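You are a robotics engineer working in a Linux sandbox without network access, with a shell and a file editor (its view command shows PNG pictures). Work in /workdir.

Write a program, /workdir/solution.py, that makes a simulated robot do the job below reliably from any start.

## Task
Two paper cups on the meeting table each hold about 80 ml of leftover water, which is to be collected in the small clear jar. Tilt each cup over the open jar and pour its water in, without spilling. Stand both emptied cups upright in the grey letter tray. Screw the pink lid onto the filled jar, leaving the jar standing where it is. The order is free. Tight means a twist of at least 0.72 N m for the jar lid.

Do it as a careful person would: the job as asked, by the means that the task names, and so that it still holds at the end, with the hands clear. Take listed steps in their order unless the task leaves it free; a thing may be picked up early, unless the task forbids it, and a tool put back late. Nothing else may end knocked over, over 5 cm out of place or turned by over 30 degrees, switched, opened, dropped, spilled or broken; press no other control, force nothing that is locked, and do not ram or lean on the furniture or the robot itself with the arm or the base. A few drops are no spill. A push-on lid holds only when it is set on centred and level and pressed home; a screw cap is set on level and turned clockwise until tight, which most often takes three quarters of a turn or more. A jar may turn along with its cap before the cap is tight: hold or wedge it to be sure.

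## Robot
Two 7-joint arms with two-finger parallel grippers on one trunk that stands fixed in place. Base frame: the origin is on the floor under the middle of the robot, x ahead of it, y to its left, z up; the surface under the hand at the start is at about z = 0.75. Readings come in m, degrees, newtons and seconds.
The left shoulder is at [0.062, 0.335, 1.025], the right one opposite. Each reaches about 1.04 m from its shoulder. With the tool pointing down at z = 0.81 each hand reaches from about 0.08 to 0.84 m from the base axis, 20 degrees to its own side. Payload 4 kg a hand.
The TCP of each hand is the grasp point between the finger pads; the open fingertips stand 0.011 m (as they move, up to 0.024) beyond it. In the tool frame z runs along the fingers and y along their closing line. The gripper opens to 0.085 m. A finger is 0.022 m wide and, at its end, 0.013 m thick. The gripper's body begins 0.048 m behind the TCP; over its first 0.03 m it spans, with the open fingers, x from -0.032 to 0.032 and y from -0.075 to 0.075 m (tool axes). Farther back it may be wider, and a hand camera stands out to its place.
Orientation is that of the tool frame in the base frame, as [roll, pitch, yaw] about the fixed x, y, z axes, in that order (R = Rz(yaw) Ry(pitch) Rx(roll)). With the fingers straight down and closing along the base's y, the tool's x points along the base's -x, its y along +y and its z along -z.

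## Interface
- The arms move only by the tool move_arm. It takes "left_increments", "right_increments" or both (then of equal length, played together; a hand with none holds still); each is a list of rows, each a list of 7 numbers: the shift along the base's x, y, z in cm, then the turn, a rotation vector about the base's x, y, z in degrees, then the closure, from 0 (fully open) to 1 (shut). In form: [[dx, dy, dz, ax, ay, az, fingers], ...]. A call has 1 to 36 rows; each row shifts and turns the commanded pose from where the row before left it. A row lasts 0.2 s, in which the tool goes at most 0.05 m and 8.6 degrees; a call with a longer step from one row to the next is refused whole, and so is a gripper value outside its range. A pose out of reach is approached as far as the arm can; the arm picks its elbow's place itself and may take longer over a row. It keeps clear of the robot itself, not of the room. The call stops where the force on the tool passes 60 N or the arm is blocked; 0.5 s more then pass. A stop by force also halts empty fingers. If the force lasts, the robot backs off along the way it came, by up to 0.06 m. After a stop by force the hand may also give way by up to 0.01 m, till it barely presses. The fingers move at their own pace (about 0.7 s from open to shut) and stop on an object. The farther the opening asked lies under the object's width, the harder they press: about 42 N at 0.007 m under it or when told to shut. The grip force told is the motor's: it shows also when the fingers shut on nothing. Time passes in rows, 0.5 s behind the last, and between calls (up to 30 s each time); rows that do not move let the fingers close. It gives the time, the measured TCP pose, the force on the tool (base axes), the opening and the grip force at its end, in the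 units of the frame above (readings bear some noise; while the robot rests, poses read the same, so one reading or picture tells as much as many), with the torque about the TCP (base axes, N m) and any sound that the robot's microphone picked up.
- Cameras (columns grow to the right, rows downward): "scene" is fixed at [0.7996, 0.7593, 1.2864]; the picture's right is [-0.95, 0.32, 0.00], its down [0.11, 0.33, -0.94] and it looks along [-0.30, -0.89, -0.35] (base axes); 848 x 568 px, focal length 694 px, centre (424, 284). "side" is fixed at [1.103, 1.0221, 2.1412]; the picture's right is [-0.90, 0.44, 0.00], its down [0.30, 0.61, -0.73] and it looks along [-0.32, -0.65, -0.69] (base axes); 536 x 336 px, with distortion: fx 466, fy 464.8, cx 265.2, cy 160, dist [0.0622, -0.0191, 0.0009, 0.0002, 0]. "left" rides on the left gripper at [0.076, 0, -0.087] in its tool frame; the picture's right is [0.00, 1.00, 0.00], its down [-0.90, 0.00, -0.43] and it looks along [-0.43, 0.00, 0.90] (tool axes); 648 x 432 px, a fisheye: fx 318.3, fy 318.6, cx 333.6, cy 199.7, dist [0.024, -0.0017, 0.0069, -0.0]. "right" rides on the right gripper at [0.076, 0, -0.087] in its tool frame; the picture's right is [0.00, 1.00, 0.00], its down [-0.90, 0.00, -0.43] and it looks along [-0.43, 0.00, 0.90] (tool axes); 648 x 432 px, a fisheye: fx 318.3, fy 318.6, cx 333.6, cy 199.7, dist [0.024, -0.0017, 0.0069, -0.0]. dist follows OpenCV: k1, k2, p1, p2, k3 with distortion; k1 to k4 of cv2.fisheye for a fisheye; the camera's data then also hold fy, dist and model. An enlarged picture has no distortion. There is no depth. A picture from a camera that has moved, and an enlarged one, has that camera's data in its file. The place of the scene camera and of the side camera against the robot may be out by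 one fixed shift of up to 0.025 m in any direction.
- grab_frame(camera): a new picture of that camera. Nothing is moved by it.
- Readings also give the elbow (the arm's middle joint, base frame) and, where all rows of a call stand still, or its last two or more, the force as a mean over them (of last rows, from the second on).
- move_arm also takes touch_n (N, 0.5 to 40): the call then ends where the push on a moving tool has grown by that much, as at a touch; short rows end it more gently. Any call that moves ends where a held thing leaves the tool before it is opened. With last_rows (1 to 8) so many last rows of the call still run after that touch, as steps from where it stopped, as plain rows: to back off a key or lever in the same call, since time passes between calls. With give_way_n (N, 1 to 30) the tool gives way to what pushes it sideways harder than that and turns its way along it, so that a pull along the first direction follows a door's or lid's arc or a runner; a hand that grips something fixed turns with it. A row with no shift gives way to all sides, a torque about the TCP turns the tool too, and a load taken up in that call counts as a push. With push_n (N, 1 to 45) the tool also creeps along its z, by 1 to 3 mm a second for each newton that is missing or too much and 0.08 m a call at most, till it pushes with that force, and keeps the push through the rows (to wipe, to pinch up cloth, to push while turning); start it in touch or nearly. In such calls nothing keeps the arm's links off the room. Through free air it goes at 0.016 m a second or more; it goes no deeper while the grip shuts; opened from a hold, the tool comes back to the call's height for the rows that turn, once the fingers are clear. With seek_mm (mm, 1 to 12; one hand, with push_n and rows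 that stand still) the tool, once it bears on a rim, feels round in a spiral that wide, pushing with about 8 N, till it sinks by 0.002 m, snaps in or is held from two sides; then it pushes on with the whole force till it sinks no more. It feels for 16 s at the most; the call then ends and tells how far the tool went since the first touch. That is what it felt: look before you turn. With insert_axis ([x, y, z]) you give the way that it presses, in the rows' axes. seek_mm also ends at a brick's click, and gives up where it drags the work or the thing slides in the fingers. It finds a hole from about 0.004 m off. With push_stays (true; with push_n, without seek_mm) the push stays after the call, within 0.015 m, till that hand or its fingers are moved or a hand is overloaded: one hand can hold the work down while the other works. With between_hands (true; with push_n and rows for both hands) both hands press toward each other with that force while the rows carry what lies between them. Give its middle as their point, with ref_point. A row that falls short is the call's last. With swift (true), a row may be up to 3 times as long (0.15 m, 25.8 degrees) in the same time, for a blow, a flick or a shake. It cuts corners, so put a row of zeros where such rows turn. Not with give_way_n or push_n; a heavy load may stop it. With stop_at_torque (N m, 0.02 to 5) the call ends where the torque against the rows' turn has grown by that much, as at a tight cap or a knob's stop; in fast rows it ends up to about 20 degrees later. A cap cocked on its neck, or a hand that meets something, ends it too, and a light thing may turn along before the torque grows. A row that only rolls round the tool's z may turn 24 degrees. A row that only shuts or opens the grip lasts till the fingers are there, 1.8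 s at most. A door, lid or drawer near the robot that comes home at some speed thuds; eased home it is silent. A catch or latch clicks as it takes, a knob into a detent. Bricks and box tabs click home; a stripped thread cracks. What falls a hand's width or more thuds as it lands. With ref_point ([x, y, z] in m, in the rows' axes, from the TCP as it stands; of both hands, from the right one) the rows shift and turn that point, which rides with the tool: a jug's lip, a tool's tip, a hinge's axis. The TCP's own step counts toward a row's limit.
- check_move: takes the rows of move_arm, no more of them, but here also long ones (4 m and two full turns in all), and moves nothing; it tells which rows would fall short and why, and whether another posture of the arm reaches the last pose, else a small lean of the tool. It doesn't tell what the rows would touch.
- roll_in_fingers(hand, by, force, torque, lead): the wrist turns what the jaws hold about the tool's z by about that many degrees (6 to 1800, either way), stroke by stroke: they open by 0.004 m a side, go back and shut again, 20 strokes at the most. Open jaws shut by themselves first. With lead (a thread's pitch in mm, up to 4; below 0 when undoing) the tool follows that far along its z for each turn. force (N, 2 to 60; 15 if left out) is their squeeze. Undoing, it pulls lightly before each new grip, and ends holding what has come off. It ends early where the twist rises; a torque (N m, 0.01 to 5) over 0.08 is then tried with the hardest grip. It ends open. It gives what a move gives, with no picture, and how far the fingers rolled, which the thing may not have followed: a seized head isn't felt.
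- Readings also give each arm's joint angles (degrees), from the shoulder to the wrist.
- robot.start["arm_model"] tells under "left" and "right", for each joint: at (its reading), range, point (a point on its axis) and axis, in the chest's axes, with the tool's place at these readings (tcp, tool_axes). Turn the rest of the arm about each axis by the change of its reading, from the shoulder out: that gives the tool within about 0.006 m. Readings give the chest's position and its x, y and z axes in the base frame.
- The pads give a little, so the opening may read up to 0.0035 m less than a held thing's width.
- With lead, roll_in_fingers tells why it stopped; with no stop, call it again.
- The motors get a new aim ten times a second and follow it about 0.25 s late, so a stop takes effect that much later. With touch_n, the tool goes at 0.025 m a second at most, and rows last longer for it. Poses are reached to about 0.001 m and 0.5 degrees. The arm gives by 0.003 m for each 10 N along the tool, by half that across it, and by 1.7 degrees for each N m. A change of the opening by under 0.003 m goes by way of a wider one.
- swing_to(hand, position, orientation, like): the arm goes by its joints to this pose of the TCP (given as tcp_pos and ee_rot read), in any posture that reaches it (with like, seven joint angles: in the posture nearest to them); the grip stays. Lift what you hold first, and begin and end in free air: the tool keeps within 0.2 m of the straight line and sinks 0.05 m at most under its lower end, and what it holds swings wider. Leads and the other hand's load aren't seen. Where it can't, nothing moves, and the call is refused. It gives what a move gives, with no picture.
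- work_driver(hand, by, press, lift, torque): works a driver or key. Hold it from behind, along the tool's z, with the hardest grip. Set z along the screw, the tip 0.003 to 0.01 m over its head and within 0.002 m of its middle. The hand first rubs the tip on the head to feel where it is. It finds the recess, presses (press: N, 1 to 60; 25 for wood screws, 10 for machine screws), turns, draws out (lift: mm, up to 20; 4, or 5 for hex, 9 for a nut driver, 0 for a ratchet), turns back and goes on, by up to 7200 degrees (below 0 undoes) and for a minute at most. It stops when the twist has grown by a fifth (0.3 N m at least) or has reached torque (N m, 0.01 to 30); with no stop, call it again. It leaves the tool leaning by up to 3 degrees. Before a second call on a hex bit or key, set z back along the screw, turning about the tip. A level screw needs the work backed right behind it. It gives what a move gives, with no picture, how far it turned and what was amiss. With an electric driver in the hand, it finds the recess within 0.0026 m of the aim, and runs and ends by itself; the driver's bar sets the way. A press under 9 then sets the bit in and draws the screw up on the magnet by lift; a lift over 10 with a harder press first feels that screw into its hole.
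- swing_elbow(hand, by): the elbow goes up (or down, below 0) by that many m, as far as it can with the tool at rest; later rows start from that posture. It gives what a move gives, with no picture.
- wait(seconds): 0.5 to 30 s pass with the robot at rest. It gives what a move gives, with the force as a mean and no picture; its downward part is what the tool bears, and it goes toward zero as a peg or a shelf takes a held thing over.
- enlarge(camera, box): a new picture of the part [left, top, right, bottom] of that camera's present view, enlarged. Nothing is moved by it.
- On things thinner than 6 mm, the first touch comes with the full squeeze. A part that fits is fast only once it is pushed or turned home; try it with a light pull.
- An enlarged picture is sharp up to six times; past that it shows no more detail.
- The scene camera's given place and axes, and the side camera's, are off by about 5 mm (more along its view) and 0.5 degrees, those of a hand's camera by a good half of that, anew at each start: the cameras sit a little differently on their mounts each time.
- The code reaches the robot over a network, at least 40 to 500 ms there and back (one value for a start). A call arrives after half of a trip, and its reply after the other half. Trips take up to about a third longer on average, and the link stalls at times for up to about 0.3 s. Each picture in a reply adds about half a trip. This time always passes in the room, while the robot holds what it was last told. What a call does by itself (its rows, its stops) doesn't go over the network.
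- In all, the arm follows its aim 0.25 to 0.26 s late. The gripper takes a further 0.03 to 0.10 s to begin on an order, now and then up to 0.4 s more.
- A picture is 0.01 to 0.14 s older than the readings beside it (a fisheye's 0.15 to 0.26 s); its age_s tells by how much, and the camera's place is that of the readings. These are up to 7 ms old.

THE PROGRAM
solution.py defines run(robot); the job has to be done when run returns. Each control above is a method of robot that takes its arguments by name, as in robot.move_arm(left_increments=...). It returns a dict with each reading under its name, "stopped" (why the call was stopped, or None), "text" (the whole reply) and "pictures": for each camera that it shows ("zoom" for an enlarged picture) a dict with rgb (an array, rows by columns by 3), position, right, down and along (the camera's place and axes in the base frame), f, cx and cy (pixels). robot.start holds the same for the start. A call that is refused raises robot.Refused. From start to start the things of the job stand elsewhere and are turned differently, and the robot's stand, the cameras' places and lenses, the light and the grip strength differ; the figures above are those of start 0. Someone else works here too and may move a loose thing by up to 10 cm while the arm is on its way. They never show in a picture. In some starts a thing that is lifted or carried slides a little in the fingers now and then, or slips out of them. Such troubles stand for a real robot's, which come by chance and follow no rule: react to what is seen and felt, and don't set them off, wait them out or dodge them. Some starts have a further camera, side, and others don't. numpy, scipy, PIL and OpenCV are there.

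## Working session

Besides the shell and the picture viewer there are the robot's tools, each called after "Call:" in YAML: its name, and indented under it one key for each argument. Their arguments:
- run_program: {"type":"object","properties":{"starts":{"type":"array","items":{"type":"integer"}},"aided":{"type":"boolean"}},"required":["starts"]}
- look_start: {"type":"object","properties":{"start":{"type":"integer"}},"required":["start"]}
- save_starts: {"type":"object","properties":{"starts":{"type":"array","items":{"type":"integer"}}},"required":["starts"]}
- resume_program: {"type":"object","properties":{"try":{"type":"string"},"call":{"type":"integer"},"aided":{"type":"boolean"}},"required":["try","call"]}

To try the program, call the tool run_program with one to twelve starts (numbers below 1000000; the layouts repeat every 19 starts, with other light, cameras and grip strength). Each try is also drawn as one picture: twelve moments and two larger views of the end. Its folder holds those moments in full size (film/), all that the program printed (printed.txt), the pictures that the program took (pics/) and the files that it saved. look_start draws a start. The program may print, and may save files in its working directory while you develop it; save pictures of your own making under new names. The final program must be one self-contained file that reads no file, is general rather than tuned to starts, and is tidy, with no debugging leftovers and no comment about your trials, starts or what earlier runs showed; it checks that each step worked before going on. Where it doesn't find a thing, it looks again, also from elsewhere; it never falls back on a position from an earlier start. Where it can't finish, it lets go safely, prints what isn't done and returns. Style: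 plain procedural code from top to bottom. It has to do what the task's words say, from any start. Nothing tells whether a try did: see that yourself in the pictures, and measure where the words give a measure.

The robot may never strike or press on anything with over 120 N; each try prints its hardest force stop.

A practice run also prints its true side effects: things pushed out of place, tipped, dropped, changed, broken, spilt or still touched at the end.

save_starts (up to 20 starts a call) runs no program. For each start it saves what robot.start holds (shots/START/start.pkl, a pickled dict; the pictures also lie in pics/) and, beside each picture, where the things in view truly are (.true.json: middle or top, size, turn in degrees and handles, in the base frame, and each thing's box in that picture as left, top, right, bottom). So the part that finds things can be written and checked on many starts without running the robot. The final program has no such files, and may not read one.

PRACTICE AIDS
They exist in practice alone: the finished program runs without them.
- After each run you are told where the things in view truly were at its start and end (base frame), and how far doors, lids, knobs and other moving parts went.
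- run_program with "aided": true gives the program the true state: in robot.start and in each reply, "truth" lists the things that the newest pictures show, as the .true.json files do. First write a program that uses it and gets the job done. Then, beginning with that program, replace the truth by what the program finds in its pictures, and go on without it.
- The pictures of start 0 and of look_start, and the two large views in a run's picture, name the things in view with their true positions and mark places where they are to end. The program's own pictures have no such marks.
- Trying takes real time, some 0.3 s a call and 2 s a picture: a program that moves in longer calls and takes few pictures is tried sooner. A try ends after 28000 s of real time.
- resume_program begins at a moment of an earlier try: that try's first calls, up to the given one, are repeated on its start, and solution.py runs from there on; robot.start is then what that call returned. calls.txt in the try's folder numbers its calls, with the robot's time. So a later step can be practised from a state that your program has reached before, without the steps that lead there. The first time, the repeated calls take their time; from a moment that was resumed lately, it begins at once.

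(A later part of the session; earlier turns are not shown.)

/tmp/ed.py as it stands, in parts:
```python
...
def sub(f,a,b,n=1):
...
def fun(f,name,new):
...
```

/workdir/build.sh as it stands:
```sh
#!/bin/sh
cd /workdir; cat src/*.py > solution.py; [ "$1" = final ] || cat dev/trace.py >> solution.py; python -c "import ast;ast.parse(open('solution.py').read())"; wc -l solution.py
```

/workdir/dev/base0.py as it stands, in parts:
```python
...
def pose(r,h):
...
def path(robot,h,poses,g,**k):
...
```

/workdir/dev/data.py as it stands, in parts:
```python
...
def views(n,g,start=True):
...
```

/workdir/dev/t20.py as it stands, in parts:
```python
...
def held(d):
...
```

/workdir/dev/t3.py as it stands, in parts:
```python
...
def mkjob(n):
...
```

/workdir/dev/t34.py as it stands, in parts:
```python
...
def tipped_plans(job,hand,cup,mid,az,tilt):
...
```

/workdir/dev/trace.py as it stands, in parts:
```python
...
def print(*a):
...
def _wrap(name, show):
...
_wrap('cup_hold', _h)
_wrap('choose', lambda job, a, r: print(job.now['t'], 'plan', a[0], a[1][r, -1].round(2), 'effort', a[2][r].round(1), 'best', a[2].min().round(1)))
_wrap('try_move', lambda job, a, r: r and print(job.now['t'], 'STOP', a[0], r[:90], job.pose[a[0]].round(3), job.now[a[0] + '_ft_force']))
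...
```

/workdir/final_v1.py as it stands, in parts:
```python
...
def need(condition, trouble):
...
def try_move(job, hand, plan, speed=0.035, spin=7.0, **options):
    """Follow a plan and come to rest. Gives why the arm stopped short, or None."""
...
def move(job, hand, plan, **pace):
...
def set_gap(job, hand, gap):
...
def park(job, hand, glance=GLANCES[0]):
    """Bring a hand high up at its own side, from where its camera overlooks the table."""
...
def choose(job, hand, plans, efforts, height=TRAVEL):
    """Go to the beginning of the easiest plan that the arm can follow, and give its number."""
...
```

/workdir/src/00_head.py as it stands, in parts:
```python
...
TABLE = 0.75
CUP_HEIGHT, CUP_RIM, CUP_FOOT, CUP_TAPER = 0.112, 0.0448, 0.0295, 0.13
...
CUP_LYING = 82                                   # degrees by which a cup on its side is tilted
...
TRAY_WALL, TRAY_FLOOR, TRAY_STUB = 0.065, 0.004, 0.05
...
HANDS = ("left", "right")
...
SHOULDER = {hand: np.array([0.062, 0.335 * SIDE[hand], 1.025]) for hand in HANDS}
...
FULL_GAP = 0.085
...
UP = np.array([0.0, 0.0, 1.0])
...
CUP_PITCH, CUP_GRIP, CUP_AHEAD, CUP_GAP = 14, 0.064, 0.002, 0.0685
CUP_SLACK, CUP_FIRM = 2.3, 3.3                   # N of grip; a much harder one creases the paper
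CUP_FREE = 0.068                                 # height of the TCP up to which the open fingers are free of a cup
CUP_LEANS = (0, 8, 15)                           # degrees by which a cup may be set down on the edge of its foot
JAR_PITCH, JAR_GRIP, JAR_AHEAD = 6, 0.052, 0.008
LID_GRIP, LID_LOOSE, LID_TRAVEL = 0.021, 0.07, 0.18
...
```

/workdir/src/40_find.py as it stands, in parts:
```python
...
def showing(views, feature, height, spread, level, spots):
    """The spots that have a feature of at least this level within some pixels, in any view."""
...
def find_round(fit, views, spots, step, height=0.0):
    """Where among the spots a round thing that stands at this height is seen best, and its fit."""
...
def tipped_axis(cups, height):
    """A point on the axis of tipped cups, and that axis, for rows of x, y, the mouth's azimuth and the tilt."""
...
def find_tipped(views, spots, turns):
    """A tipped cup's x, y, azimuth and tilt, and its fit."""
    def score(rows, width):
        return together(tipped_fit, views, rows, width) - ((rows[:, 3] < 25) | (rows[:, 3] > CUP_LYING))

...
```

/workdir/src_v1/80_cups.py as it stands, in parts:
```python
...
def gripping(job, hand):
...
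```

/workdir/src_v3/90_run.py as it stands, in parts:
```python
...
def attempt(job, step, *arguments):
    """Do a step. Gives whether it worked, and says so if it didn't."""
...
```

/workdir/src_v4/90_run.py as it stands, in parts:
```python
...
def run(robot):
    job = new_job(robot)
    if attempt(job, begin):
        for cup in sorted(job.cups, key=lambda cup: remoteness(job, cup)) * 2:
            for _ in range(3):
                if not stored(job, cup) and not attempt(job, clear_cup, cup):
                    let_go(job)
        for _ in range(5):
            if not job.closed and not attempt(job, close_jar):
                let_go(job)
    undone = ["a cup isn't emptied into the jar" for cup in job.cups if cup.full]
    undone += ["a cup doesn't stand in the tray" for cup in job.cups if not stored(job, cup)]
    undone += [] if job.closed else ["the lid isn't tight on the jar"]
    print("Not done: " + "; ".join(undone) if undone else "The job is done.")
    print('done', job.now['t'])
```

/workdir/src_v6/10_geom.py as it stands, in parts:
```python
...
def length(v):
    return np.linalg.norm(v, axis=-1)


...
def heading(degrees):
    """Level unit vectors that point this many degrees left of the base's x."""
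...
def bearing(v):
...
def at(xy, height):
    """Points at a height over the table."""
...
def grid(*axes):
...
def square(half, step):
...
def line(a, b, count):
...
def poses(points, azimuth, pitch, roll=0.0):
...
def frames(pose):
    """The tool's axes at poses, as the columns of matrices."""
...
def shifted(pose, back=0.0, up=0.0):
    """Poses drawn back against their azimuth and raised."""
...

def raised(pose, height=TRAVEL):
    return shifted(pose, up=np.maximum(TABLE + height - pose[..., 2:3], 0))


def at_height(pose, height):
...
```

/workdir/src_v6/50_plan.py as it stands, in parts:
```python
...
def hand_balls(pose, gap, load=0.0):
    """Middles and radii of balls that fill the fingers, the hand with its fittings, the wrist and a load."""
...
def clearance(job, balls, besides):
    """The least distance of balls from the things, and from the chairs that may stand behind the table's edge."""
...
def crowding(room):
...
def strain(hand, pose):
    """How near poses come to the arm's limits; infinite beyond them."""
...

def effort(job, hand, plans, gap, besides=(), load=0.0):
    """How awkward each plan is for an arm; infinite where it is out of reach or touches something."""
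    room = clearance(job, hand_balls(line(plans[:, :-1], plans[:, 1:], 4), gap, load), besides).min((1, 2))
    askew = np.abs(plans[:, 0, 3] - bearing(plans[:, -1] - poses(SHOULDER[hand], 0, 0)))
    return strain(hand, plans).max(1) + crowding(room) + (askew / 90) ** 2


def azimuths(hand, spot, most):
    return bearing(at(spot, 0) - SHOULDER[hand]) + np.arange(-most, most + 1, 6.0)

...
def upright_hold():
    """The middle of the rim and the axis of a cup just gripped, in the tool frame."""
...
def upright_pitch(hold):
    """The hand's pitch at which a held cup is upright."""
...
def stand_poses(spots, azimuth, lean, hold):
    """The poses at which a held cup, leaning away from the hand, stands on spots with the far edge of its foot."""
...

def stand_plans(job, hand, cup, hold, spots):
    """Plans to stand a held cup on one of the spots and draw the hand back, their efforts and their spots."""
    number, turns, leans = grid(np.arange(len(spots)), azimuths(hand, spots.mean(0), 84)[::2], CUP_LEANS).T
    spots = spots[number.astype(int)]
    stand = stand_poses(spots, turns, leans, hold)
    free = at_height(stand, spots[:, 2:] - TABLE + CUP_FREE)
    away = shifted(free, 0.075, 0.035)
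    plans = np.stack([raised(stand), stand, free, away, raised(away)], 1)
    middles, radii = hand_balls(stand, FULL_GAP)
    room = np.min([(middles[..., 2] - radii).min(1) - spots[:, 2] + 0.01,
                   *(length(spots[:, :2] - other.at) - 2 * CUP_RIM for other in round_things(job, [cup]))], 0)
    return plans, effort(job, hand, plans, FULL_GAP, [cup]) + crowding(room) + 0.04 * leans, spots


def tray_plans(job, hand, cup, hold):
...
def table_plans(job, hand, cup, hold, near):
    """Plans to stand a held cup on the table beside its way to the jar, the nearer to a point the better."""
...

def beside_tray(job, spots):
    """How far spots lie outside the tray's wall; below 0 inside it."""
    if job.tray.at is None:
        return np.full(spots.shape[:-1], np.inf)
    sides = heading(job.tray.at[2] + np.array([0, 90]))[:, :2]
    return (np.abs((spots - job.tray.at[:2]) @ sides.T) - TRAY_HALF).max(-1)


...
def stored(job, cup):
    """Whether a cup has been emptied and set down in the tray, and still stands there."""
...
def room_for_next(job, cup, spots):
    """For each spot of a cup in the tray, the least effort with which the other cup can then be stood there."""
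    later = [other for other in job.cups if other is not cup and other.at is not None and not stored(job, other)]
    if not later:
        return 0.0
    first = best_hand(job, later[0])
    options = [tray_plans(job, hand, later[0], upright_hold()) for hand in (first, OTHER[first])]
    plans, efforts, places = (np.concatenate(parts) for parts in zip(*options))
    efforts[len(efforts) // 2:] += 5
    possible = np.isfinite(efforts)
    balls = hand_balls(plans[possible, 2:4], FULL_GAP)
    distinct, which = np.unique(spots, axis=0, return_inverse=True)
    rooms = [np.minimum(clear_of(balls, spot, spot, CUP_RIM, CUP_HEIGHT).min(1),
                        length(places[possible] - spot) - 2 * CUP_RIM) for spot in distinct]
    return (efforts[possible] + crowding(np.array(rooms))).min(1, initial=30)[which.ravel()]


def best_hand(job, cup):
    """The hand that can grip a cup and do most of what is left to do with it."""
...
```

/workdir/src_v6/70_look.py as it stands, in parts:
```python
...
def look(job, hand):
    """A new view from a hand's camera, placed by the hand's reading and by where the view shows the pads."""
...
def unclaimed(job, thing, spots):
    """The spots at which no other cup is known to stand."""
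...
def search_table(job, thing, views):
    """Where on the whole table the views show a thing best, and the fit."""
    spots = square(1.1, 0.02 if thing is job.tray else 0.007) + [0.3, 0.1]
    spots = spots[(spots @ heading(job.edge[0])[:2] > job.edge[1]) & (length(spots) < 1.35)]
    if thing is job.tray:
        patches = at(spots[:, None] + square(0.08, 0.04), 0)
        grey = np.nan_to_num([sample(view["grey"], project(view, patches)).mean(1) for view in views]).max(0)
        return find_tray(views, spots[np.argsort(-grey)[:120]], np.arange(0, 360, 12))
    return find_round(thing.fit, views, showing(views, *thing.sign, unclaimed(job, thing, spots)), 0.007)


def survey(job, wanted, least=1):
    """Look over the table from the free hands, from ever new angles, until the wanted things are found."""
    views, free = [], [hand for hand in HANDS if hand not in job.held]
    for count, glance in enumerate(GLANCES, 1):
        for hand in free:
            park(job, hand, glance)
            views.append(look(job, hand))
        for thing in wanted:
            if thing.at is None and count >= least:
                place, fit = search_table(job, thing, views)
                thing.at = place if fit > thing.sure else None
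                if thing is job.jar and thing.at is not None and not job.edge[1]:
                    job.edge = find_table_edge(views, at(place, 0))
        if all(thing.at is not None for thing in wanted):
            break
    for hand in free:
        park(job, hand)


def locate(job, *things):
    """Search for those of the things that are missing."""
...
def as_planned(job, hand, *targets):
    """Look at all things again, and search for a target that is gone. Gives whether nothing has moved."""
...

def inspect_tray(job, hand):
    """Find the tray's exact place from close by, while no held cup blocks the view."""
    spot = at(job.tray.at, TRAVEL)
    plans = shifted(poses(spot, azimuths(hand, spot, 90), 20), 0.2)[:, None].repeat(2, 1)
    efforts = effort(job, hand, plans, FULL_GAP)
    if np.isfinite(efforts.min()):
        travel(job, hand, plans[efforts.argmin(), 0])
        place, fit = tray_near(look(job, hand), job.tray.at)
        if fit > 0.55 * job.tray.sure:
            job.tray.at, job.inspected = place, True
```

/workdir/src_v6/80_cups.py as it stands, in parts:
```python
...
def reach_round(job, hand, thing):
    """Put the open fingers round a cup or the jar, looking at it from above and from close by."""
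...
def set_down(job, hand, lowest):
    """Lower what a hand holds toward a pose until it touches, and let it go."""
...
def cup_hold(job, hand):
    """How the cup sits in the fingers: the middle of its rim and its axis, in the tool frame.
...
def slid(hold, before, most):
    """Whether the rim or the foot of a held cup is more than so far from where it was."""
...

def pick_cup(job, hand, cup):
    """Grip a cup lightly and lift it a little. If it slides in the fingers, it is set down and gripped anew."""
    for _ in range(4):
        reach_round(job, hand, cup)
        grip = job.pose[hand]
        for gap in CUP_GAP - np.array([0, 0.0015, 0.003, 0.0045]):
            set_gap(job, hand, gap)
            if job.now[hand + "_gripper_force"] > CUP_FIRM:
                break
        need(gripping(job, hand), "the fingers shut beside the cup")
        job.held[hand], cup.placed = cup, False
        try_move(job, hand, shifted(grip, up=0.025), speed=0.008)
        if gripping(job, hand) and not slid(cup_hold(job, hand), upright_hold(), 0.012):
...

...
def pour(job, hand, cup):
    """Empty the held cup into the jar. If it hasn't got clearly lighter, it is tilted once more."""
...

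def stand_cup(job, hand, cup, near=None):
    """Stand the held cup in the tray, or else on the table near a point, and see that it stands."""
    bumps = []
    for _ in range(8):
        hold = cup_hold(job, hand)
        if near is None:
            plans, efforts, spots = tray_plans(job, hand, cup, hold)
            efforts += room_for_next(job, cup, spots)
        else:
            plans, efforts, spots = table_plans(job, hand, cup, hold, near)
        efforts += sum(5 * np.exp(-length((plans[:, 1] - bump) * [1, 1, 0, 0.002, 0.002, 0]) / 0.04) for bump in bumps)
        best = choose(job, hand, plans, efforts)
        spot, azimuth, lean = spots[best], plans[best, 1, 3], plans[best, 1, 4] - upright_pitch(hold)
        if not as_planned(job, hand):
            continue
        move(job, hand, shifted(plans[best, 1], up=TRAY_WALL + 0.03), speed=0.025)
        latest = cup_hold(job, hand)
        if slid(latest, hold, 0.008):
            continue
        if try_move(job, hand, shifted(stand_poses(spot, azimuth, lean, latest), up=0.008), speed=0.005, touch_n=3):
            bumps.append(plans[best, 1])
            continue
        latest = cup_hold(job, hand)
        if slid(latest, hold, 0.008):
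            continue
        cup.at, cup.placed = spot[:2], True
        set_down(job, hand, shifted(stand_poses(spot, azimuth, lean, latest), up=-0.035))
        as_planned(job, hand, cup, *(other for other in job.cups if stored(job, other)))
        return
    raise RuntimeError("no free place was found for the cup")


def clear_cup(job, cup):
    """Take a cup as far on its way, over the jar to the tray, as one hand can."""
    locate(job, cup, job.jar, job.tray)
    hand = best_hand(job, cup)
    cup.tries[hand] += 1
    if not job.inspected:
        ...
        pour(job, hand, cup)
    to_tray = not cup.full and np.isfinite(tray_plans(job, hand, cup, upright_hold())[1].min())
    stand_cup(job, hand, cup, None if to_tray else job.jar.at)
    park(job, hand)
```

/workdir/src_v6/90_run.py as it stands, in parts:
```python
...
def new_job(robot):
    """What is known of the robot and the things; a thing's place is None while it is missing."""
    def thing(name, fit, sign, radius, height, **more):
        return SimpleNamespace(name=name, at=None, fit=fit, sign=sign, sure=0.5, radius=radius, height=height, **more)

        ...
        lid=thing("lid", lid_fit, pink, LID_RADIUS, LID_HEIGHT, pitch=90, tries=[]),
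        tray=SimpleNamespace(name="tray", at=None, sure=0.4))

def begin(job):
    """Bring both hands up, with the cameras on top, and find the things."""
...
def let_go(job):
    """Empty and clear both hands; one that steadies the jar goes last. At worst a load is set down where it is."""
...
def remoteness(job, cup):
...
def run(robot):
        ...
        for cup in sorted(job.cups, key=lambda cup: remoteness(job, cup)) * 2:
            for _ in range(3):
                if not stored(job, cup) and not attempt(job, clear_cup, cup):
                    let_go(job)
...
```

View /workdir/v/a.png

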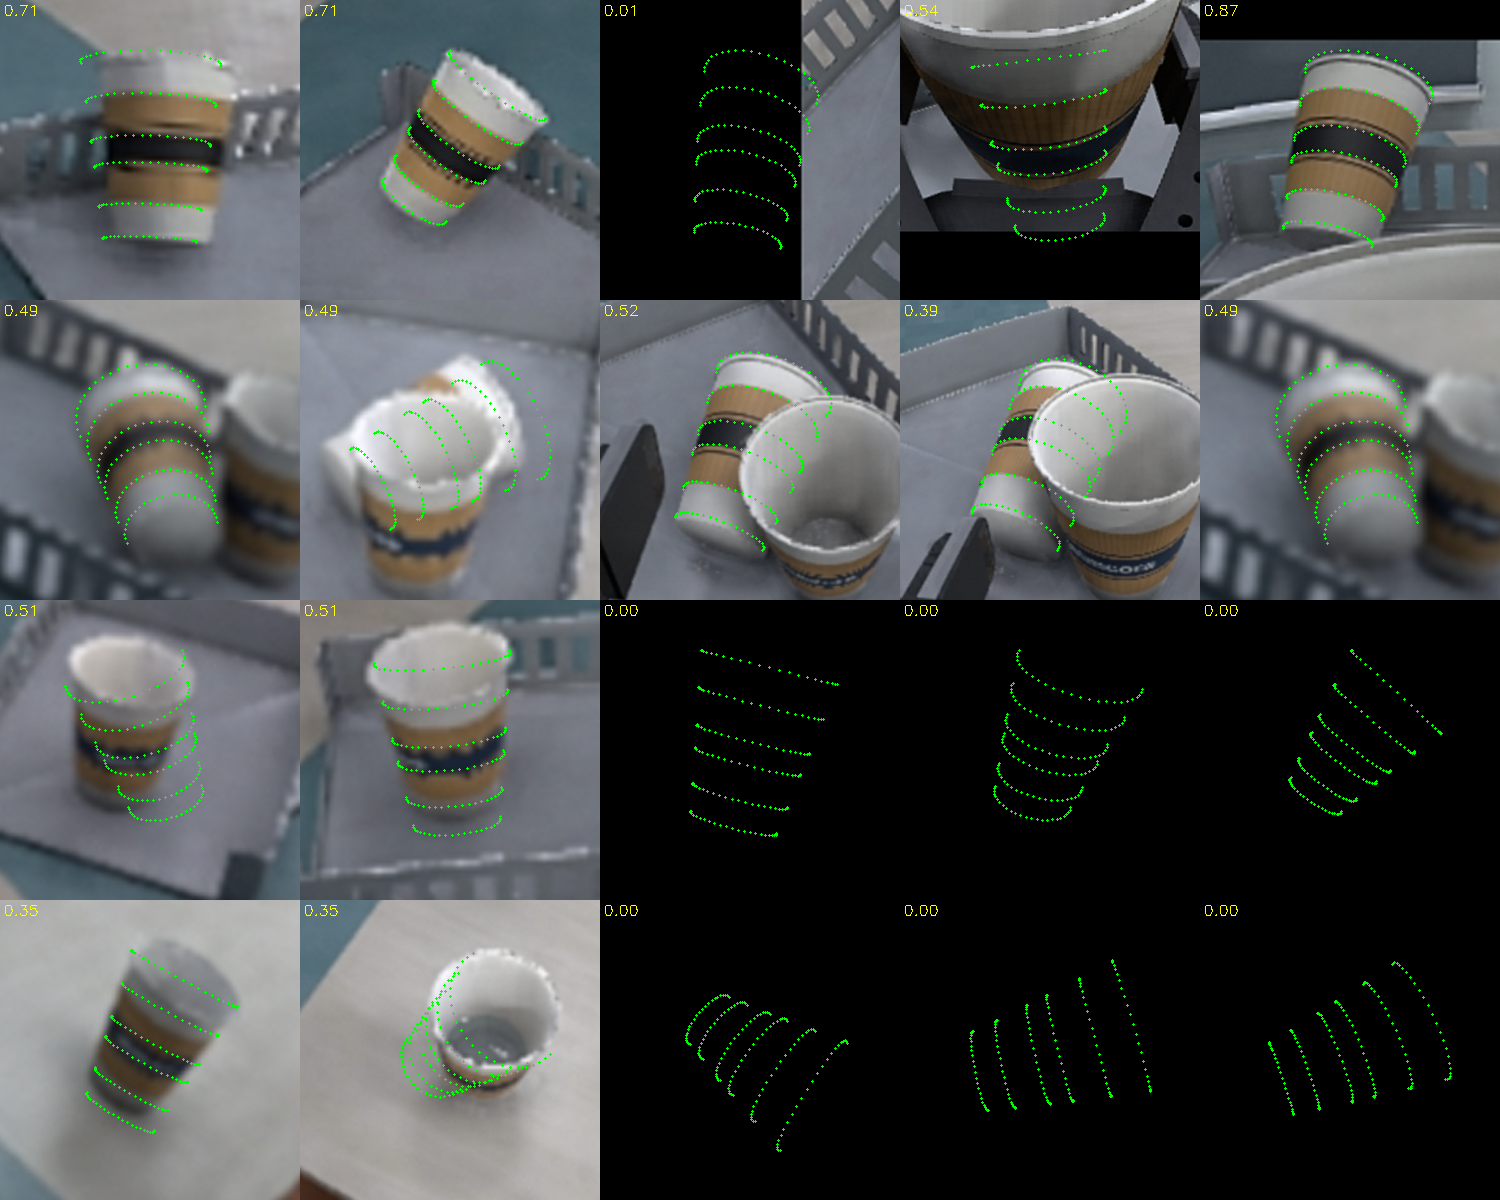

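```bash
cd /workdir && python - <<'E'
import sys; sys.path[:0]=['dev']
from ed import *
sub('40_find.py','(rows[:, 3] < 25)','(rows[:, 3] < 30)')
sub('00_head.py','JAR_PITCH, JAR_GRIP','CUP_LOW_GRIP = 0.033                             # height at which a tipped cup is gripped from the side of its foot\nJAR_PITCH, JAR_GRIP')
sub('10_geom.py','def raised(pose','''def drawn_back(pose, distance):
    """Poses drawn back along the fingers."""
    return np.concatenate([pose[..., :3] - distance * frames(pose)[..., 2], pose[..., 3:]], -1)


def raised(pose''')
sub('50_plan.py','def stand_plans(job','''def hover_poses(stand):
    """The poses down to which a cup is kept upright on its way to standing."""
    return poses(stand[..., :3] + 0.04 * UP, stand[..., 3], np.minimum(stand[..., 4], CUP_PITCH))


def stand_plans(job''')
sub('50_plan.py','''    stand = stand_poses(spots, turns, leans, hold)
    free = at_height(stand, spots[:, 2:] - TABLE + CUP_FREE)
    away = shifted(free, 0.075, 0.035)
    plans = np.stack([raised(stand), stand, free, away, raised(away)], 1)''','''    stand = stand_poses(spots, turns, leans, hold)
    hover, free = hover_poses(stand), at_height(stand, spots[:, 2:] - TABLE + CUP_FREE)
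    away = shifted(free, 0.075, 0.035)
    plans = np.stack([raised(hover), hover, stand, free, away, raised(away)], 1)''')
sub('50_plan.py','balls = hand_balls(plans[possible, 2:4], FULL_GAP)','balls = hand_balls(plans[possible, 3:5], FULL_GAP)')
sub('50_plan.py','def beside_tray(job','''def tipped_plans(job, hand):
    """Plans to put the open fingers round the tipped cup, best so steeply that it can be stood up, and their efforts."""
    azimuth, tilt = job.tipped.at[2:]
    turns, flatter = grid(np.linspace(-20, 20, 5), np.arange(0, 71, 10)).T
    spots = tipped_axis(job.tipped.at, np.where(flatter > 20, CUP_LOW_GRIP, CUP_GRIP)[:, None])[0]
    grip = poses(spots, (azimuth + 180) % 360 - 180 + turns, np.maximum(tilt - flatter, 0) + CUP_PITCH)
    before = drawn_back(grip, 0.07)
    plans = np.stack([raised(before), before, grip], 1)
    awkward = (turns / 15) ** 2 + 0.03 * flatter + 6 * (flatter > 20)
    return plans, effort(job, hand, plans, FULL_GAP) + strain(hand, raised(grip)) + awkward


def lay_plans(job, hand, pitch):
    """Plans to lay a held cup on the table where it can then be gripped from straight above, and their efforts."""
    spots = job.jar.at + square(0.24, 0.04)
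    spots = spots[(spots @ heading(job.edge[0])[:2] > job.edge[1] + 0.1) & (beside_tray(job, spots) > 0)]
    number, turns = grid(np.arange(len(spots)), azimuths(hand, job.jar.at, 90)[::3]).T
    spots = at(spots[number.astype(int)], CUP_FOOT + CUP_TAPER * CUP_LOW_GRIP)
    lay = poses(spots, turns, pitch)
    plans = np.stack([raised(lay), lay, drawn_back(lay, 0.05)], 1)
    later = np.min([strain(taker, raised(poses(spots, turns, 85))) for taker in HANDS], 0)
    return plans, effort(job, hand, plans, FULL_GAP, load=0.1) + later


def beside_tray(job''')
sub('70_look.py','''    spots = square(1.1, 0.02 if thing is job.tray else 0.007) + [0.3, 0.1]''','''    spots = square(1.1, thing.step) + [0.3, 0.1]''')
sub('70_look.py','''    return find_round(thing.fit, views, showing(views, *thing.sign, unclaimed(job, thing, spots)), 0.007)''','''    spots = unclaimed(job, thing, spots)
    if thing is job.tipped:
        return find_tipped(views[-2:], showing(views[-2:], *thing.sign, spots), np.arange(0, 360, 24))
    return find_round(thing.fit, views, showing(views, *thing.sign, spots), thing.step)''')
sub('70_look.py','def survey(job, wanted, least=1):','def survey(job, wanted, least=1, enough=all):')
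sub('70_look.py','if all(thing.at is not None for thing in wanted):','if enough(thing.at is not None for thing in wanted):')
sub('70_look.py','def inspect_tray(job','''def tipped_stays(job, hand):
    """Look at the tipped cup from close by. Gives whether it lies about as it seemed to."""
    old = job.tipped.at
    place, fit = find_tipped([look(job, hand)], old[:2] + square(0.06, 0.01), old[2] + np.arange(-60, 61, 20))
    need(fit > job.tipped.sure, "the tipped cup isn't where it was")
    job.tipped.at = place
    return length((place - old) * [1, 1, 0.001, 0.001]) < 0.015


def inspect_tray(job''')
fun('80_cups.py','pick_cup','''def pinch_cup(job, hand, cup):
    """Close the fingers lightly on a cup."""
    for gap in CUP_GAP - np.array([0, 0.0015, 0.003, 0.0045]):
        set_gap(job, hand, gap)
        if job.now[hand + "_gripper_force"] > CUP_FIRM:
            break
    need(gripping(job, hand), "the fingers shut beside the cup")
    job.held[hand], cup.placed = cup, False


def pick_cup(job, hand, cup):
    """Grip a cup and lift it a little. If it slides in the fingers, it is set down and gripped anew."""
    for _ in range(4):
        reach_round(job, hand, cup)
        grip = job.pose[hand]
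        pinch_cup(job, hand, cup)
        try_move(job, hand, shifted(grip, up=0.025), speed=0.008)
        if gripping(job, hand) and not slid(cup_hold(job, hand), upright_hold(), 0.012):
            return
        set_down(job, hand, shifted(grip, up=-0.02))
    raise RuntimeError("the cup keeps sliding in the fingers")''')
fun('80_cups.py','stand_cup','''def stand_cup(job, hand, cup, near=None):
    """Stand the held cup in the tray, or else on the table near a point, and see that it stands."""
    bumps = []
    for play in np.linspace(0.008, 0.036, 8):
        hold = cup_hold(job, hand)
        if near is None:
            plans, efforts, spots = tray_plans(job, hand, cup, hold)
            efforts += room_for_next(job, cup, spots)
        else:
            plans, efforts, spots = table_plans(job, hand, cup, hold, near)
        efforts += sum(5 * np.exp(-length((plans[:, 2] - bump) * [1, 1, 0, 0.002, 0.002, 0]) / 0.04) for bump in bumps)
        best = choose(job, hand, plans, efforts)
        spot, azimuth, lean = spots[best], plans[best, 2, 3], plans[best, 2, 4] - upright_pitch(hold)
        if not as_planned(job, hand):
            continue
        move(job, hand, shifted(plans[best, 1], up=TRAY_WALL - 0.01), speed=0.025)
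        latest = cup_hold(job, hand)
        if slid(latest, hold, play):
            continue
        stand = stand_poses(spot, azimuth, lean, latest)
        if try_move(job, hand, [hover_poses(stand), shifted(stand, up=0.008)], speed=0.005, spin=2.5, touch_n=3):
            bumps.append(plans[best, 2])
            continue
        latest = cup_hold(job, hand)
        if slid(latest, hold, play):
            continue
        cup.at, cup.placed = spot[:2], True
        set_down(job, hand, shifted(stand_poses(spot, azimuth, lean, latest), up=-0.035))
        as_planned(job, hand, cup, *(other for other in job.cups if stored(job, other)))
        return
    raise RuntimeError("no free place was found for the cup")


def put_cup(job, hand, cup):
    """Stand the held cup in the tray if it is empty and the hand reaches there, else near the jar."""
    to_tray = not cup.full and np.isfinite(tray_plans(job, hand, cup, cup_hold(job, hand))[1].min())
    stand_cup(job, hand, cup, None if to_tray else job.jar.at)''')
sub('80_cups.py','''    to_tray = not cup.full and np.isfinite(tray_plans(job, hand, cup, upright_hold())[1].min())
    stand_cup(job, hand, cup, None if to_tray else job.jar.at)
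    park(job, hand)''','''    put_cup(job, hand, cup)
    park(job, hand)


def reach_tipped(job, hand):
    """Put the open fingers round the tipped cup, looking at it from above and from close by."""
    for _ in range(4):
        best = choose(job, hand, *tipped_plans(job, hand))
        if tipped_stays(job, hand):
            move(job, hand, tipped_plans(job, hand)[0][best, 1], speed=0.02)
            if tipped_stays(job, hand):
                move(job, hand, tipped_plans(job, hand)[0][best, 1:], speed=0.005, touch_n=5)
                return
    raise RuntimeError("the tipped cup wasn't found in one place for long enough")


def lay_cup(job, hand, pitch):
    """Lay the held cup on its side, with the hand at this pitch."""
    plans, efforts = lay_plans(job, hand, pitch)
    lay = plans[choose(job, hand, plans, efforts), 1]
    move(job, hand, shifted(lay, up=0.06), speed=0.025)
    try_move(job, hand, lay, speed=0.005, touch_n=2)
    job.held.pop(hand).at = None
    set_gap(job, hand, FULL_GAP)
    move(job, hand, drawn_back(job.pose[hand], 0.05), speed=0.008)


def recover_cup(job, cup):
    """Find a lost empty cup, and stand it up if it has tipped over. Where the arm can't, it first lays it nearer."""
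    job.tipped.at = None
    survey(job, [cup, job.tipped], enough=any)
    if cup.at is not None:
        return
    locate(job, job.tipped, job.jar, job.tray)
    hand = min(HANDS, key=lambda hand: tipped_plans(job, hand)[1].min() + cup.tries[hand])
    cup.tries[hand] += 1
    reach_tipped(job, hand)
    pinch_cup(job, hand, cup)
    cup.at, pitch_upright = job.tipped.at[:2], job.pose[hand][4] - job.tipped.at[3]
    move(job, hand, raised(job.pose[hand]), speed=0.012)
    if pitch_upright > -10:
        put_cup(job, hand, cup)
    else:
        lay_cup(job, hand, CUP_LYING + pitch_upright)
    park(job, hand)''')
sub('90_run.py','''name=name, at=None, fit=fit, sign=sign, sure=0.5, radius=radius, height=height, **more)''','''name=name, at=None, fit=fit, sign=sign, sure=0.5, step=0.007, radius=radius,
                               height=height, **more)''')
sub('90_run.py','''tray=SimpleNamespace(name="tray", at=None, sure=0.4))''','''tray=SimpleNamespace(name="tray", at=None, sure=0.4, step=0.02),
        tipped=SimpleNamespace(name="tipped cup", at=None, sign=tan, sure=0.4, step=0.014))''')
sub('90_run.py','''            for _ in range(3):
                if not stored(job, cup) and not attempt(job, clear_cup, cup):''','''            for _ in range(5):
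                step = recover_cup if cup.at is None and not cup.full else clear_cup
                if not stored(job, cup) and not attempt(job, step, cup):''')
E
cat > dev/t36.py <<'E'
import sys; sys.path[:0]=['dev','.']
from t3 import *
import warnings; warnings.simplefilter('ignore')
O={}; exec(open('/workdir/final_v1.py').read(),O)
for n in range(19):
    job=mkjob(n); s=f'{n:2d}'
    for c in job.cups:
        for h in HANDS:
            r=[]
            for L,k in ((O,1),(G,2)):
                P,E,S=L['tray_plans'](job,h,c,upright_hold()); 
                if np.isfinite(E.min()): E=E+L['room_for_next'](job,c,S)
                r.append('%.1f/%d/%d'%(E.min(),P[E.argmin(),k,4],np.isfinite(E).sum()))
            if c is job.cups[0]: s+=f' | {h} {r[0]} -> {r[1]}'
    job.cups[0].at=None
    s+=' | lay '+' '.join('%.1f'%lay_plans(job,h,p)[1].min() for h in HANDS for p in (26,46,66))
    print(s)
E
python dev/t36.py
```

```text
Still running in the background as job /tmp/bash_jobs.1000/caa1129c4051 (pid 7249).
```

```bash
cat /tmp/bash_jobs.1000/caa1129c4051/stdout /tmp/bash_jobs.1000/caa1129c4051/stderr; top -bn1 | head -12
```

```text
top - 23:37:45 up  7:19,  0 users,  load average: 1.00, 0.95, 0.69
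Tasks: 75 total, 2 running, 73 sleep, 0 d-sleep, 0 stopped, 0 zombie
%Cpu(s): 18.6 us, 34.9 sy,  0.0 ni, 44.2 id,  2.3 wa,  0.0 hi,  0.0 si,  0.0 st 
MiB Mem :   3987.2 total,   3468.8 free,    490.8 used,    261.3 buff/cache     
MiB Swap:      0.0 total,      0.0 free,      0.0 used.   3496.5 avail Mem 

  PID USER      PR  NI    VIRT    RES    SHR S  %CPU  %MEM     TIME+ COMMAND
 7253 agent     20   0  581536 186876  43980 R  98.3   4.6   9:54.49 python3.13
    1 root      10 -10   62336  11544   9200 S   0.0   0.3   1:23.26 process_a+
    2 root      20   0       0      0      0 S   0.0   0.0   0:00.01 kthreadd
    3 root      20   0       0      0      0 S   0.0   0.0   0:00.00 pool_work+
    4 root       0 -20       0      0      0 I   0.0   0.0   0:00.00 kworker/R+
```

```bash
cd /workdir && cat > dev/chaos3.py <<'E'

# ---- fault injection (development only): push emptied cups over, to practise standing them up
_rng = np.random.default_rng()
def _push_over(job, cup, spread):
    for _ in range(30):
        hand = HANDS[_rng.integers(2)]
        az = bearing(at(cup.at, 0) - SHOULDER[hand]) + _rng.uniform(-spread, spread)
        end = poses(at(cup.at, 0.098) + 0.012 * heading(az), az, 14)
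        plan = np.array([[raised(shifted(end, 0.11)), shifted(end, 0.11), end]])
        if np.isfinite(effort(job, hand, plan, 0.01, [cup])[0]): break
    else:
        print('The chaos finds no way'); return False
    choose(job, hand, plan, np.zeros(1))
    set_gap(job, hand, 0.0)
    move(job, hand, plan[0, 1], speed=0.02)
    try_move(job, hand, plan[0, 2], speed=0.012)
    move(job, hand, raised(shifted(job.pose[hand], 0.02)), speed=0.02)
    set_gap(job, hand, FULL_GAP)
    park(job, hand)
    print('The chaos pushed at', job.now['t'], cup.at.round(3), round(az))
    cup.at, cup.placed = None, False
    return True
def _work(job, cup):
    for n in range(6):
        step = recover_cup if cup.at is None and not cup.full else clear_cup
        if not stored(job, cup) and not attempt(job, step, cup):
            let_go(job)
    print('The cup is', 'stored' if stored(job, cup) else 'LOST', job.now['t'])
    return stored(job, cup)
_ft = find_tipped
def find_tipped(*a):
    r = _ft(*a); print('   tipped', r[0].round(3), round(r[1], 2), [(np.round(o['centre'], 3), o.get('tilt')) for o in _truth[0] or [] if 'cup' in o['name'] and o.get('tilt', 0) > 5]); return r
_wrap('pinch_cup', lambda job, a, r: print(job.now['t'], 'pinch', job.pose[a[0]].round(3), job.now[a[0] + '_finger_gap'], job.now[a[0] + '_gripper_force']))
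def run(robot):
    job = new_job(robot)
    begin(job)
    first, second = sorted(job.cups, key=lambda cup: remoteness(job, cup))
    _work(job, first)
    for _ in range(2):
        if stored(job, first) and attempt(job, _push_over, first, 35): _work(job, first)
    try:
        hand = best_hand(job, second)
        pick_cup(job, hand, second); pour(job, hand, second); stand_cup(job, hand, second, second.at); park(job, hand)
        _push_over(job, second, 120)
    except Exception as e:
        print('The chaos failed', e); let_go(job)
    _work(job, second)
E
sleep 120; cat /tmp/bash_jobs.1000/caa1129c4051/stdout /tmp/bash_jobs.1000/caa1129c4051/stderr
```

```text
(no output)
```

```bash
cd /workdir; cat /tmp/bash_jobs.1000/caa1129c4051/stdout /tmp/bash_jobs.1000/caa1129c4051/stderr; cat > /tmp/tt.py <<'E'
import sys,time; sys.path[:0]=['dev','.']
from t3 import *
import warnings; warnings.simplefilter('ignore')
job=mkjob(0); c=job.cups[0]
t=time.time(); P,E,S=tray_plans(job,'left',c,upright_hold()); print(P.shape,time.time()-t)
t=time.time(); room_for_next(job,c,S); print(time.time()-t)
t=time.time(); lay_plans(job,'left',40); print(time.time()-t)
t=time.time(); table_plans(job,'left',c,upright_hold(),c.at); print(time.time()-t)
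E
python /tmp/tt.py
```

```text
(4680, 6, 6) 3.6874873638153076
13.075712442398071
0.28028082847595215
1.6422319412231445
```

```bash
cd /workdir; kill -- -$(cat /tmp/bash_jobs.1000/caa1129c4051/pid); sleep 1; python /tmp/tt.py; python - <<'E'
import sys; sys.path[:0]=['dev']
from ed import *
sub('10_geom.py','return np.linalg.norm(v, axis=-1)','return np.sqrt(np.einsum("...i,...i", v, v))')
fun('50_plan.py','effort','''def effort(job, hand, plans, gap, besides=(), load=0.0):
    """How awkward each plan is for an arm; infinite where it is out of reach or touches something."""
    askew = np.abs(plans[:, 0, 3] - bearing(plans[:, -1] - poses(SHOULDER[hand], 0, 0)))
    efforts = strain(hand, plans).max(1) + (askew / 90) ** 2
    for some in np.array_split(np.flatnonzero(np.isfinite(efforts)), len(plans) // 200 + 1):
        if len(some):
            balls = hand_balls(line(plans[some, :-1], plans[some, 1:], 4), gap, load)
            efforts[some] += crowding(clearance(job, balls, besides).min((1, 2)))
    return efforts''')
E
python /tmp/tt.py; python -c "import scipy,numpy;print(scipy.__version__,numpy.__version__)
from scipy.spatial.transform import Rotation as R
print(R.from_euler('ZYZ',numpy.zeros((0,3))).as_matrix().shape)"
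```

```text
(4680, 6, 6) 4.150237560272217
12.42447829246521
0.30968165397644043
1.7935900688171387
(4680, 6, 6) 0.49735188484191895
4.43551778793335
0.3206288814544678
0.8389830589294434
1.16.1 2.3.5
(0, 3, 3)
```

```bash
cd /workdir; python - <<'E'
import sys; sys.path[:0]=['dev']
from ed import *
fun('50_plan.py','effort','''def effort(job, hand, plans, gap, besides=(), load=0.0):
    """How awkward each plan is for an arm; infinite where it is out of reach or touches something."""
    askew = np.abs(plans[:, 0, 3] - bearing(plans[:, -1] - poses(SHOULDER[hand], 0, 0)))
    efforts = strain(hand, plans).max(1) + (askew / 90) ** 2
    possible = np.isfinite(efforts)
    balls = hand_balls(line(plans[possible, :-1], plans[possible, 1:], 4), gap, load)
    efforts[possible] += crowding(clearance(job, balls, besides).min((1, 2)))
    return efforts''')
E
python /tmp/tt.py; cat > /tmp/tp.py <<'E'
import sys,time,cProfile,pstats; sys.path[:0]=['dev','.']
from t3 import *
import warnings; warnings.simplefilter('ignore')
job=mkjob(0); c=job.cups[0]
P,E,S=tray_plans(job,'left',c,upright_hold())
cProfile.run('room_for_next(job,c,S)','/tmp/p'); pstats.Stats('/tmp/p').sort_stats('cumtime').print_stats(14)
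E
python /tmp/tp.py | tail -22 | cut -c1-150
```

```text
(4680, 6, 6) 0.4766719341278076
5.398806095123291
0.2360210418701172
0.7410435676574707
         13105 function calls in 4.487 seconds

   Ordered by: cumulative time
   List reduced from 150 to 14 due to restriction <14>

   ncalls  tottime  percall  cumtime  percall filename:lineno(function)
        1    0.000    0.000    4.487    4.487 {built-in method builtins.exec}
        1    0.000    0.000    4.487    4.487 <string>:1(<module>)
        1    0.014    0.014    4.487    4.487 lib:628(room_for_next)
        4    0.000    0.000    3.757    0.939 lib:573(tray_plans)
        4    0.004    0.001    3.754    0.939 lib:559(stand_plans)
        8    0.003    0.000    3.718    0.465 lib:489(effort)
      174    2.560    0.015    3.253    0.019 lib:442(clear_of)
        8    0.005    0.001    2.639    0.330 lib:465(clearance)
        1    0.000    0.000    2.222    2.222 lib:645(best_hand)
        1    0.000    0.000    2.222    2.222 {built-in method builtins.min}
        2    0.000    0.000    2.222    1.111 lib:647(burden)
       51    0.732    0.014    0.733    0.014 lib:113(frames)
       13    0.346    0.027    0.682    0.052 lib:430(hand_balls)
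       10    0.008    0.001    0.431    0.043 lib:480(strain)
```

```bash
cd /workdir; sed -i "s#^for n in range(19):#O['effort'],O['length']=effort,length\nfor n in range(19):#; s/for c in job.cups:/for c in job.cups[:1]:/" dev/t36.py; timeout 560 python -u dev/t36.py
```

```text
 0 | left 3.0/22/347 -> 2.9/29/369 | right 1.8/22/1727 -> 1.8/22/1741 | lay 0.6 0.4 0.3 0.3 0.1 0.2
 1 | left 4.1/22/387 -> 4.1/22/397 | right 4.6/22/298 -> 4.6/22/307 | lay 2.3 2.2 1.8 1.9 1.8 2.0
 2 | left 3.7/22/266 -> 3.7/22/274 | right 2.3/22/907 -> 2.3/22/925 | lay 0.4 0.4 0.7 0.8 0.6 0.3
 3 | left 2.6/14/549 -> 2.6/14/567 | right 2.5/22/725 -> 2.5/22/743 | lay 0.4 0.4 0.4 0.9 0.6 0.3
 4 | left 4.8/22/46 -> 4.7/22/48 | right 4.1/22/513 -> 4.1/22/531 | lay 0.2 0.5 0.6 0.8 0.7 0.3
 5 | left 8.2/22/3 -> 8.2/22/3 | right 6.2/22/106 -> 6.1/22/119 | lay 0.7 1.3 1.3 0.9 0.7 0.5
 6 | left 6.8/22/13 -> 6.8/22/15 | right 2.0/14/742 -> 2.0/14/755 | lay inf inf inf 3.4 3.3 3.1
 7 | left 1.4/22/1915 -> 1.4/22/1924 | right 2.0/22/1285 -> 2.0/29/1299 | lay 0.2 0.3 0.3 0.7 0.6 0.3
 8 | left 3.3/22/81 -> 3.2/22/85 | right 1.7/22/1608 -> 1.8/22/1625 | lay 0.2 0.4 0.3 0.8 0.7 0.3
 9 | left 4.5/22/229 -> 4.5/22/240 | right 1.9/14/720 -> 1.9/14/731 | lay 0.9 0.6 0.3 0.2 0.2 0.5
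10 | left 3.1/22/331 -> 3.1/22/340 | right 1.1/14/1961 -> 1.1/14/1968 | lay 0.3 0.3 0.4 0.6 0.4 0.2
11 | left 5.9/22/312 -> 5.9/22/326 | right 12.8/22/14 -> 12.8/22/16 | lay 0.4 2.3 3.3 0.8 0.7 0.3
12 | left 4.2/22/324 -> 4.2/22/335 | right 3.0/22/564 -> 2.9/22/580 | lay 0.8 0.6 0.3 0.3 0.2 0.4
13 | left 4.0/29/306 -> 4.0/29/317 | right 2.0/22/1238 -> 2.0/22/1256 | lay 0.8 0.6 0.3 0.2 0.4 0.7
14 | left 4.3/22/420 -> 4.2/22/435 | right 4.1/22/162 -> 3.9/29/177 | lay 0.3 0.6 0.3 0.5 0.4 0.3
15 | left 1.7/22/2155 -> 1.8/22/2161 | right inf/14/0 -> inf/14/0 | lay 1.0 0.7 0.5 0.8 1.0 1.8
16 | left 2.4/22/2373 -> 2.5/22/2373 | right inf/14/0 -> inf/14/0 | lay 1.4 0.8 0.6 1.2 1.2 inf
17 | left 4.5/22/324 -> 4.5/22/334 | right 3.3/22/587 -> 3.3/29/611 | lay 0.7 0.5 0.5 0.9 0.7 0.4
18 | left 1.7/22/1549 -> 1.8/22/1558 | right 1.7/22/1422 -> 1.7/22/1443 | lay 0.8 0.5 0.3 0.3 0.1 0.2
```

```bash
cd /workdir; sed -i 's/a\[1\]\[r, -1\].round(2)/a[1][r, -1].round(2)/' dev/trace.py; ./build.sh; cat dev/chaos3.py >> solution.py; python -c "import ast;ast.parse(open('solution.py').read())"
```

```text
1545 solution.py
```

Call:
run_program:
  starts: [0,3,9,12]
  aided: true

```text
start 0: the program ran to its end; ended at 868 s after 387 calls; force stops 0; side effects: cup tipped; picture: runs/030_start0/film.png
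truly, at the start (base frame, m): paper cup middle [0.311, 0.008, 0.806], turned 15.0 degrees; plastic jar middle [0.496, 0.013, 0.796], turned 171.0 degrees; letter tray top [0.865, -0.218, 0.754], turned 168.0 degrees; paper cup middle [0.407, -0.276, 0.806], turned -12.0 degrees; jar lid middle [0.32, -0.15, 0.757], turned -90.0 degrees
truly, at the end (base frame, m): paper cup middle [0.911, -0.148, 0.81], turned 157.0 degrees; plastic jar middle [0.496, 0.013, 0.796], turned 171.0 degrees; letter tray top [0.878, -0.202, 0.754], turned 167.0 degrees; paper cup middle [0.4, -0.358, 0.787], turned -1.0 degrees
truly, parts that move: cable box lid turns from 0 (shut) to 105 (open) degrees: -0 at the start, -0 to -0 on the way, -0 at the end
A cup is poured out: it got 0.63 N lighter.
The cup is stored 172.7
The chaos pushed at 193.7 [ 0.941 -0.135] 42
The cup is stored 260.7
The chaos pushed at 281.9 [ 0.881 -0.295] 24
Trouble: the right arm stopped: stopped in row 18 (right hand): the force on the tool changed by as much as was asked; the commanded pose now lies on the row's line, as far along as the tool got
The cup is stored 486.1
A cup is poured out: it got 0.64 N lighter.
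The chaos pushed at 613.2 [ 0.405 -0.273] -82
Trouble: the tipped cup isn't where it was
Trouble: the tipped cup isn't where it was
Trouble: the tipped cup isn't where it was
Trouble: the tipped cup isn't where it was
Trouble: the tipped cup isn't where it was
Trouble: the tipped cup isn't where it was
The cup is LOST 868.3

start 3: the program ran to its end; ended at 494 s after 229 calls; force stops 0; side effects: cup tipped; picture: runs/030_start3/film.png
truly, at the start (base frame, m): paper cup middle [0.534, 0.296, 0.806], turned -99.0 degrees; plastic jar middle [0.383, -0.262, 0.796], turned -107.0 degrees; letter tray top [0.972, -0.045, 0.754], turned -103.0 degrees; paper cup middle [0.577, -0.435, 0.806], turned -71.0 degrees; jar lid middle [0.42, -0.15, 0.757], turned -90.0 degrees
truly, at the end (base frame, m): paper cup middle [0.934, -0.047, 0.81], turned -133.0 degrees; plastic jar middle [0.383, -0.262, 0.796], turned -107.0 degrees; letter tray top [0.972, -0.045, 0.754], turned -103.0 degrees; paper cup middle [1.07, -0.015, 0.791], turned -54.0 degrees
truly, parts that move: cable box lid turns from 0 (shut) to 105 (open) degrees: -0 at the start, -0 to -0 on the way, -0 at the end; red pen button slides from 0 (shut) to 5 (open) mm: -0 at the start, -0 to -0 on the way, -0 at the end; clear pen button slides from 0 (shut) to 5 (open) mm: -0 at the start, -0 to -0 on the way, -0 at the end; white pen button slides from 0 (shut) to 5 (open) mm: -0 at the start, -0 to -0 on the way, -0 at the end
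A cup is poured out: it got 0.74 N lighter.
The cup is stored 172.4
The chaos pushed at 196.1 [ 0.986 -0.077] 39
Trouble: the left arm finds no way
Trouble: the left arm finds no way
Trouble: the left arm finds no way
Trouble: the left arm finds no way
Trouble: the left arm finds no way
Trouble: the left arm finds no way
The cup is LOST 256.5
A cup is poured out: it got 0.53 N lighter.
The chaos pushed at 408.7 [0.533 0.297] 60
The cup is stored 494.1

start 9: the program ran to its end; ended at 560 s after 279 calls; force stops 0; side effects: cup tipped; picture: runs/030_start9/film.png
truly, at the start (base frame, m): paper cup middle [0.625, 0.376, 0.806], turned -168.0 degrees; plastic jar middle [0.67, 0.054, 0.796], turned -9.0 degrees; letter tray top [0.987, -0.087, 0.754], turned -78.0 degrees; paper cup middle [0.657, -0.313, 0.806], turned -122.0 degrees; jar lid middle [0.57, -0.1, 0.757], turned -90.0 degrees
truly, at the end (base frame, m): paper cup middle [1.066, -0.01, 0.79], turned 116.0 degrees; plastic jar middle [0.67, 0.054, 0.796], turned -9.0 degrees; letter tray top [0.987, -0.087, 0.754], turned -78.0 degrees; paper cup middle [0.968, -0.081, 0.81], turned -176.0 degrees
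truly, parts that move: cable box lid turns from 0 (shut) to 105 (open) degrees: -0 at the start, -0 to -0 on the way, -0 at the end
A cup is poured out: it got 0.48 N lighter.
The cup is stored 219.1
The chaos pushed at 251.2 [ 1.021 -0.07 ] 10
Trouble: the left arm finds no way
Trouble: the left arm finds no way
Trouble: the left arm finds no way
Trouble: the left arm finds no way
Trouble: the left arm finds no way
Trouble: the left arm finds no way
The cup is LOST 302.1
A cup is poured out: it got 0.46 N lighter.
The chaos pushed at 435.6 [ 0.658 -0.31 ] -53
Trouble: the right arm stopped: stopped in row 16 (right hand): the held thing left the tool; the commanded pose is now the measured one
Trouble: the cup has slipped from the fingers
The cup is stored 559.7

start 12: the program ran to its end; ended at 425 s after 221 calls; force stops 0; side effects: cup tipped; cup tipped; picture: runs/030_start12/film.png
truly, at the start (base frame, m): paper cup middle [0.747, 0.293, 0.806], turned 41.0 degrees; plastic jar middle [0.674, 0.0, 0.796], turned -156.0 degrees; letter tray top [0.985, -0.072, 0.754], turned -107.0 degrees; paper cup middle [0.774, -0.319, 0.806], turned -36.0 degrees; jar lid middle [0.57, -0.1, 0.757], turned -90.0 degrees
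truly, at the end (base frame, m): paper cup middle [1.093, -0.051, 0.791], turned -48.0 degrees; plastic jar middle [0.674, 0.0, 0.796], turned -156.0 degrees; letter tray top [0.985, -0.072, 0.754], turned -107.0 degrees; paper cup middle [0.816, -0.393, 0.786], turned 0.0 degrees
truly, parts that move: cable box lid turns from 0 (shut) to 105 (open) degrees: -0 at the start, -0 to -0 on the way, -0 at the end
A cup is poured out: it got 0.94 N lighter.
The cup is stored 163.6
The chaos pushed at 190.3 [ 1.025 -0.094] 17
Trouble: the left arm finds no way
Trouble: the left arm finds no way
Trouble: the left arm finds no way
Trouble: the left arm finds no way
Trouble: the left arm finds no way
Trouble: the left arm finds no way
The cup is LOST 239.7
A cup is poured out: it got 0.75 N lighter.
The chaos pushed at 375.2 [ 0.775 -0.319] -62
Trouble: the left arm finds no way
Trouble: the left arm finds no way
Trouble: the left arm finds no way
Trouble: the left arm finds no way
Trouble: the left arm finds no way
Trouble: the left arm finds no way
The cup is LOST 424.5
```

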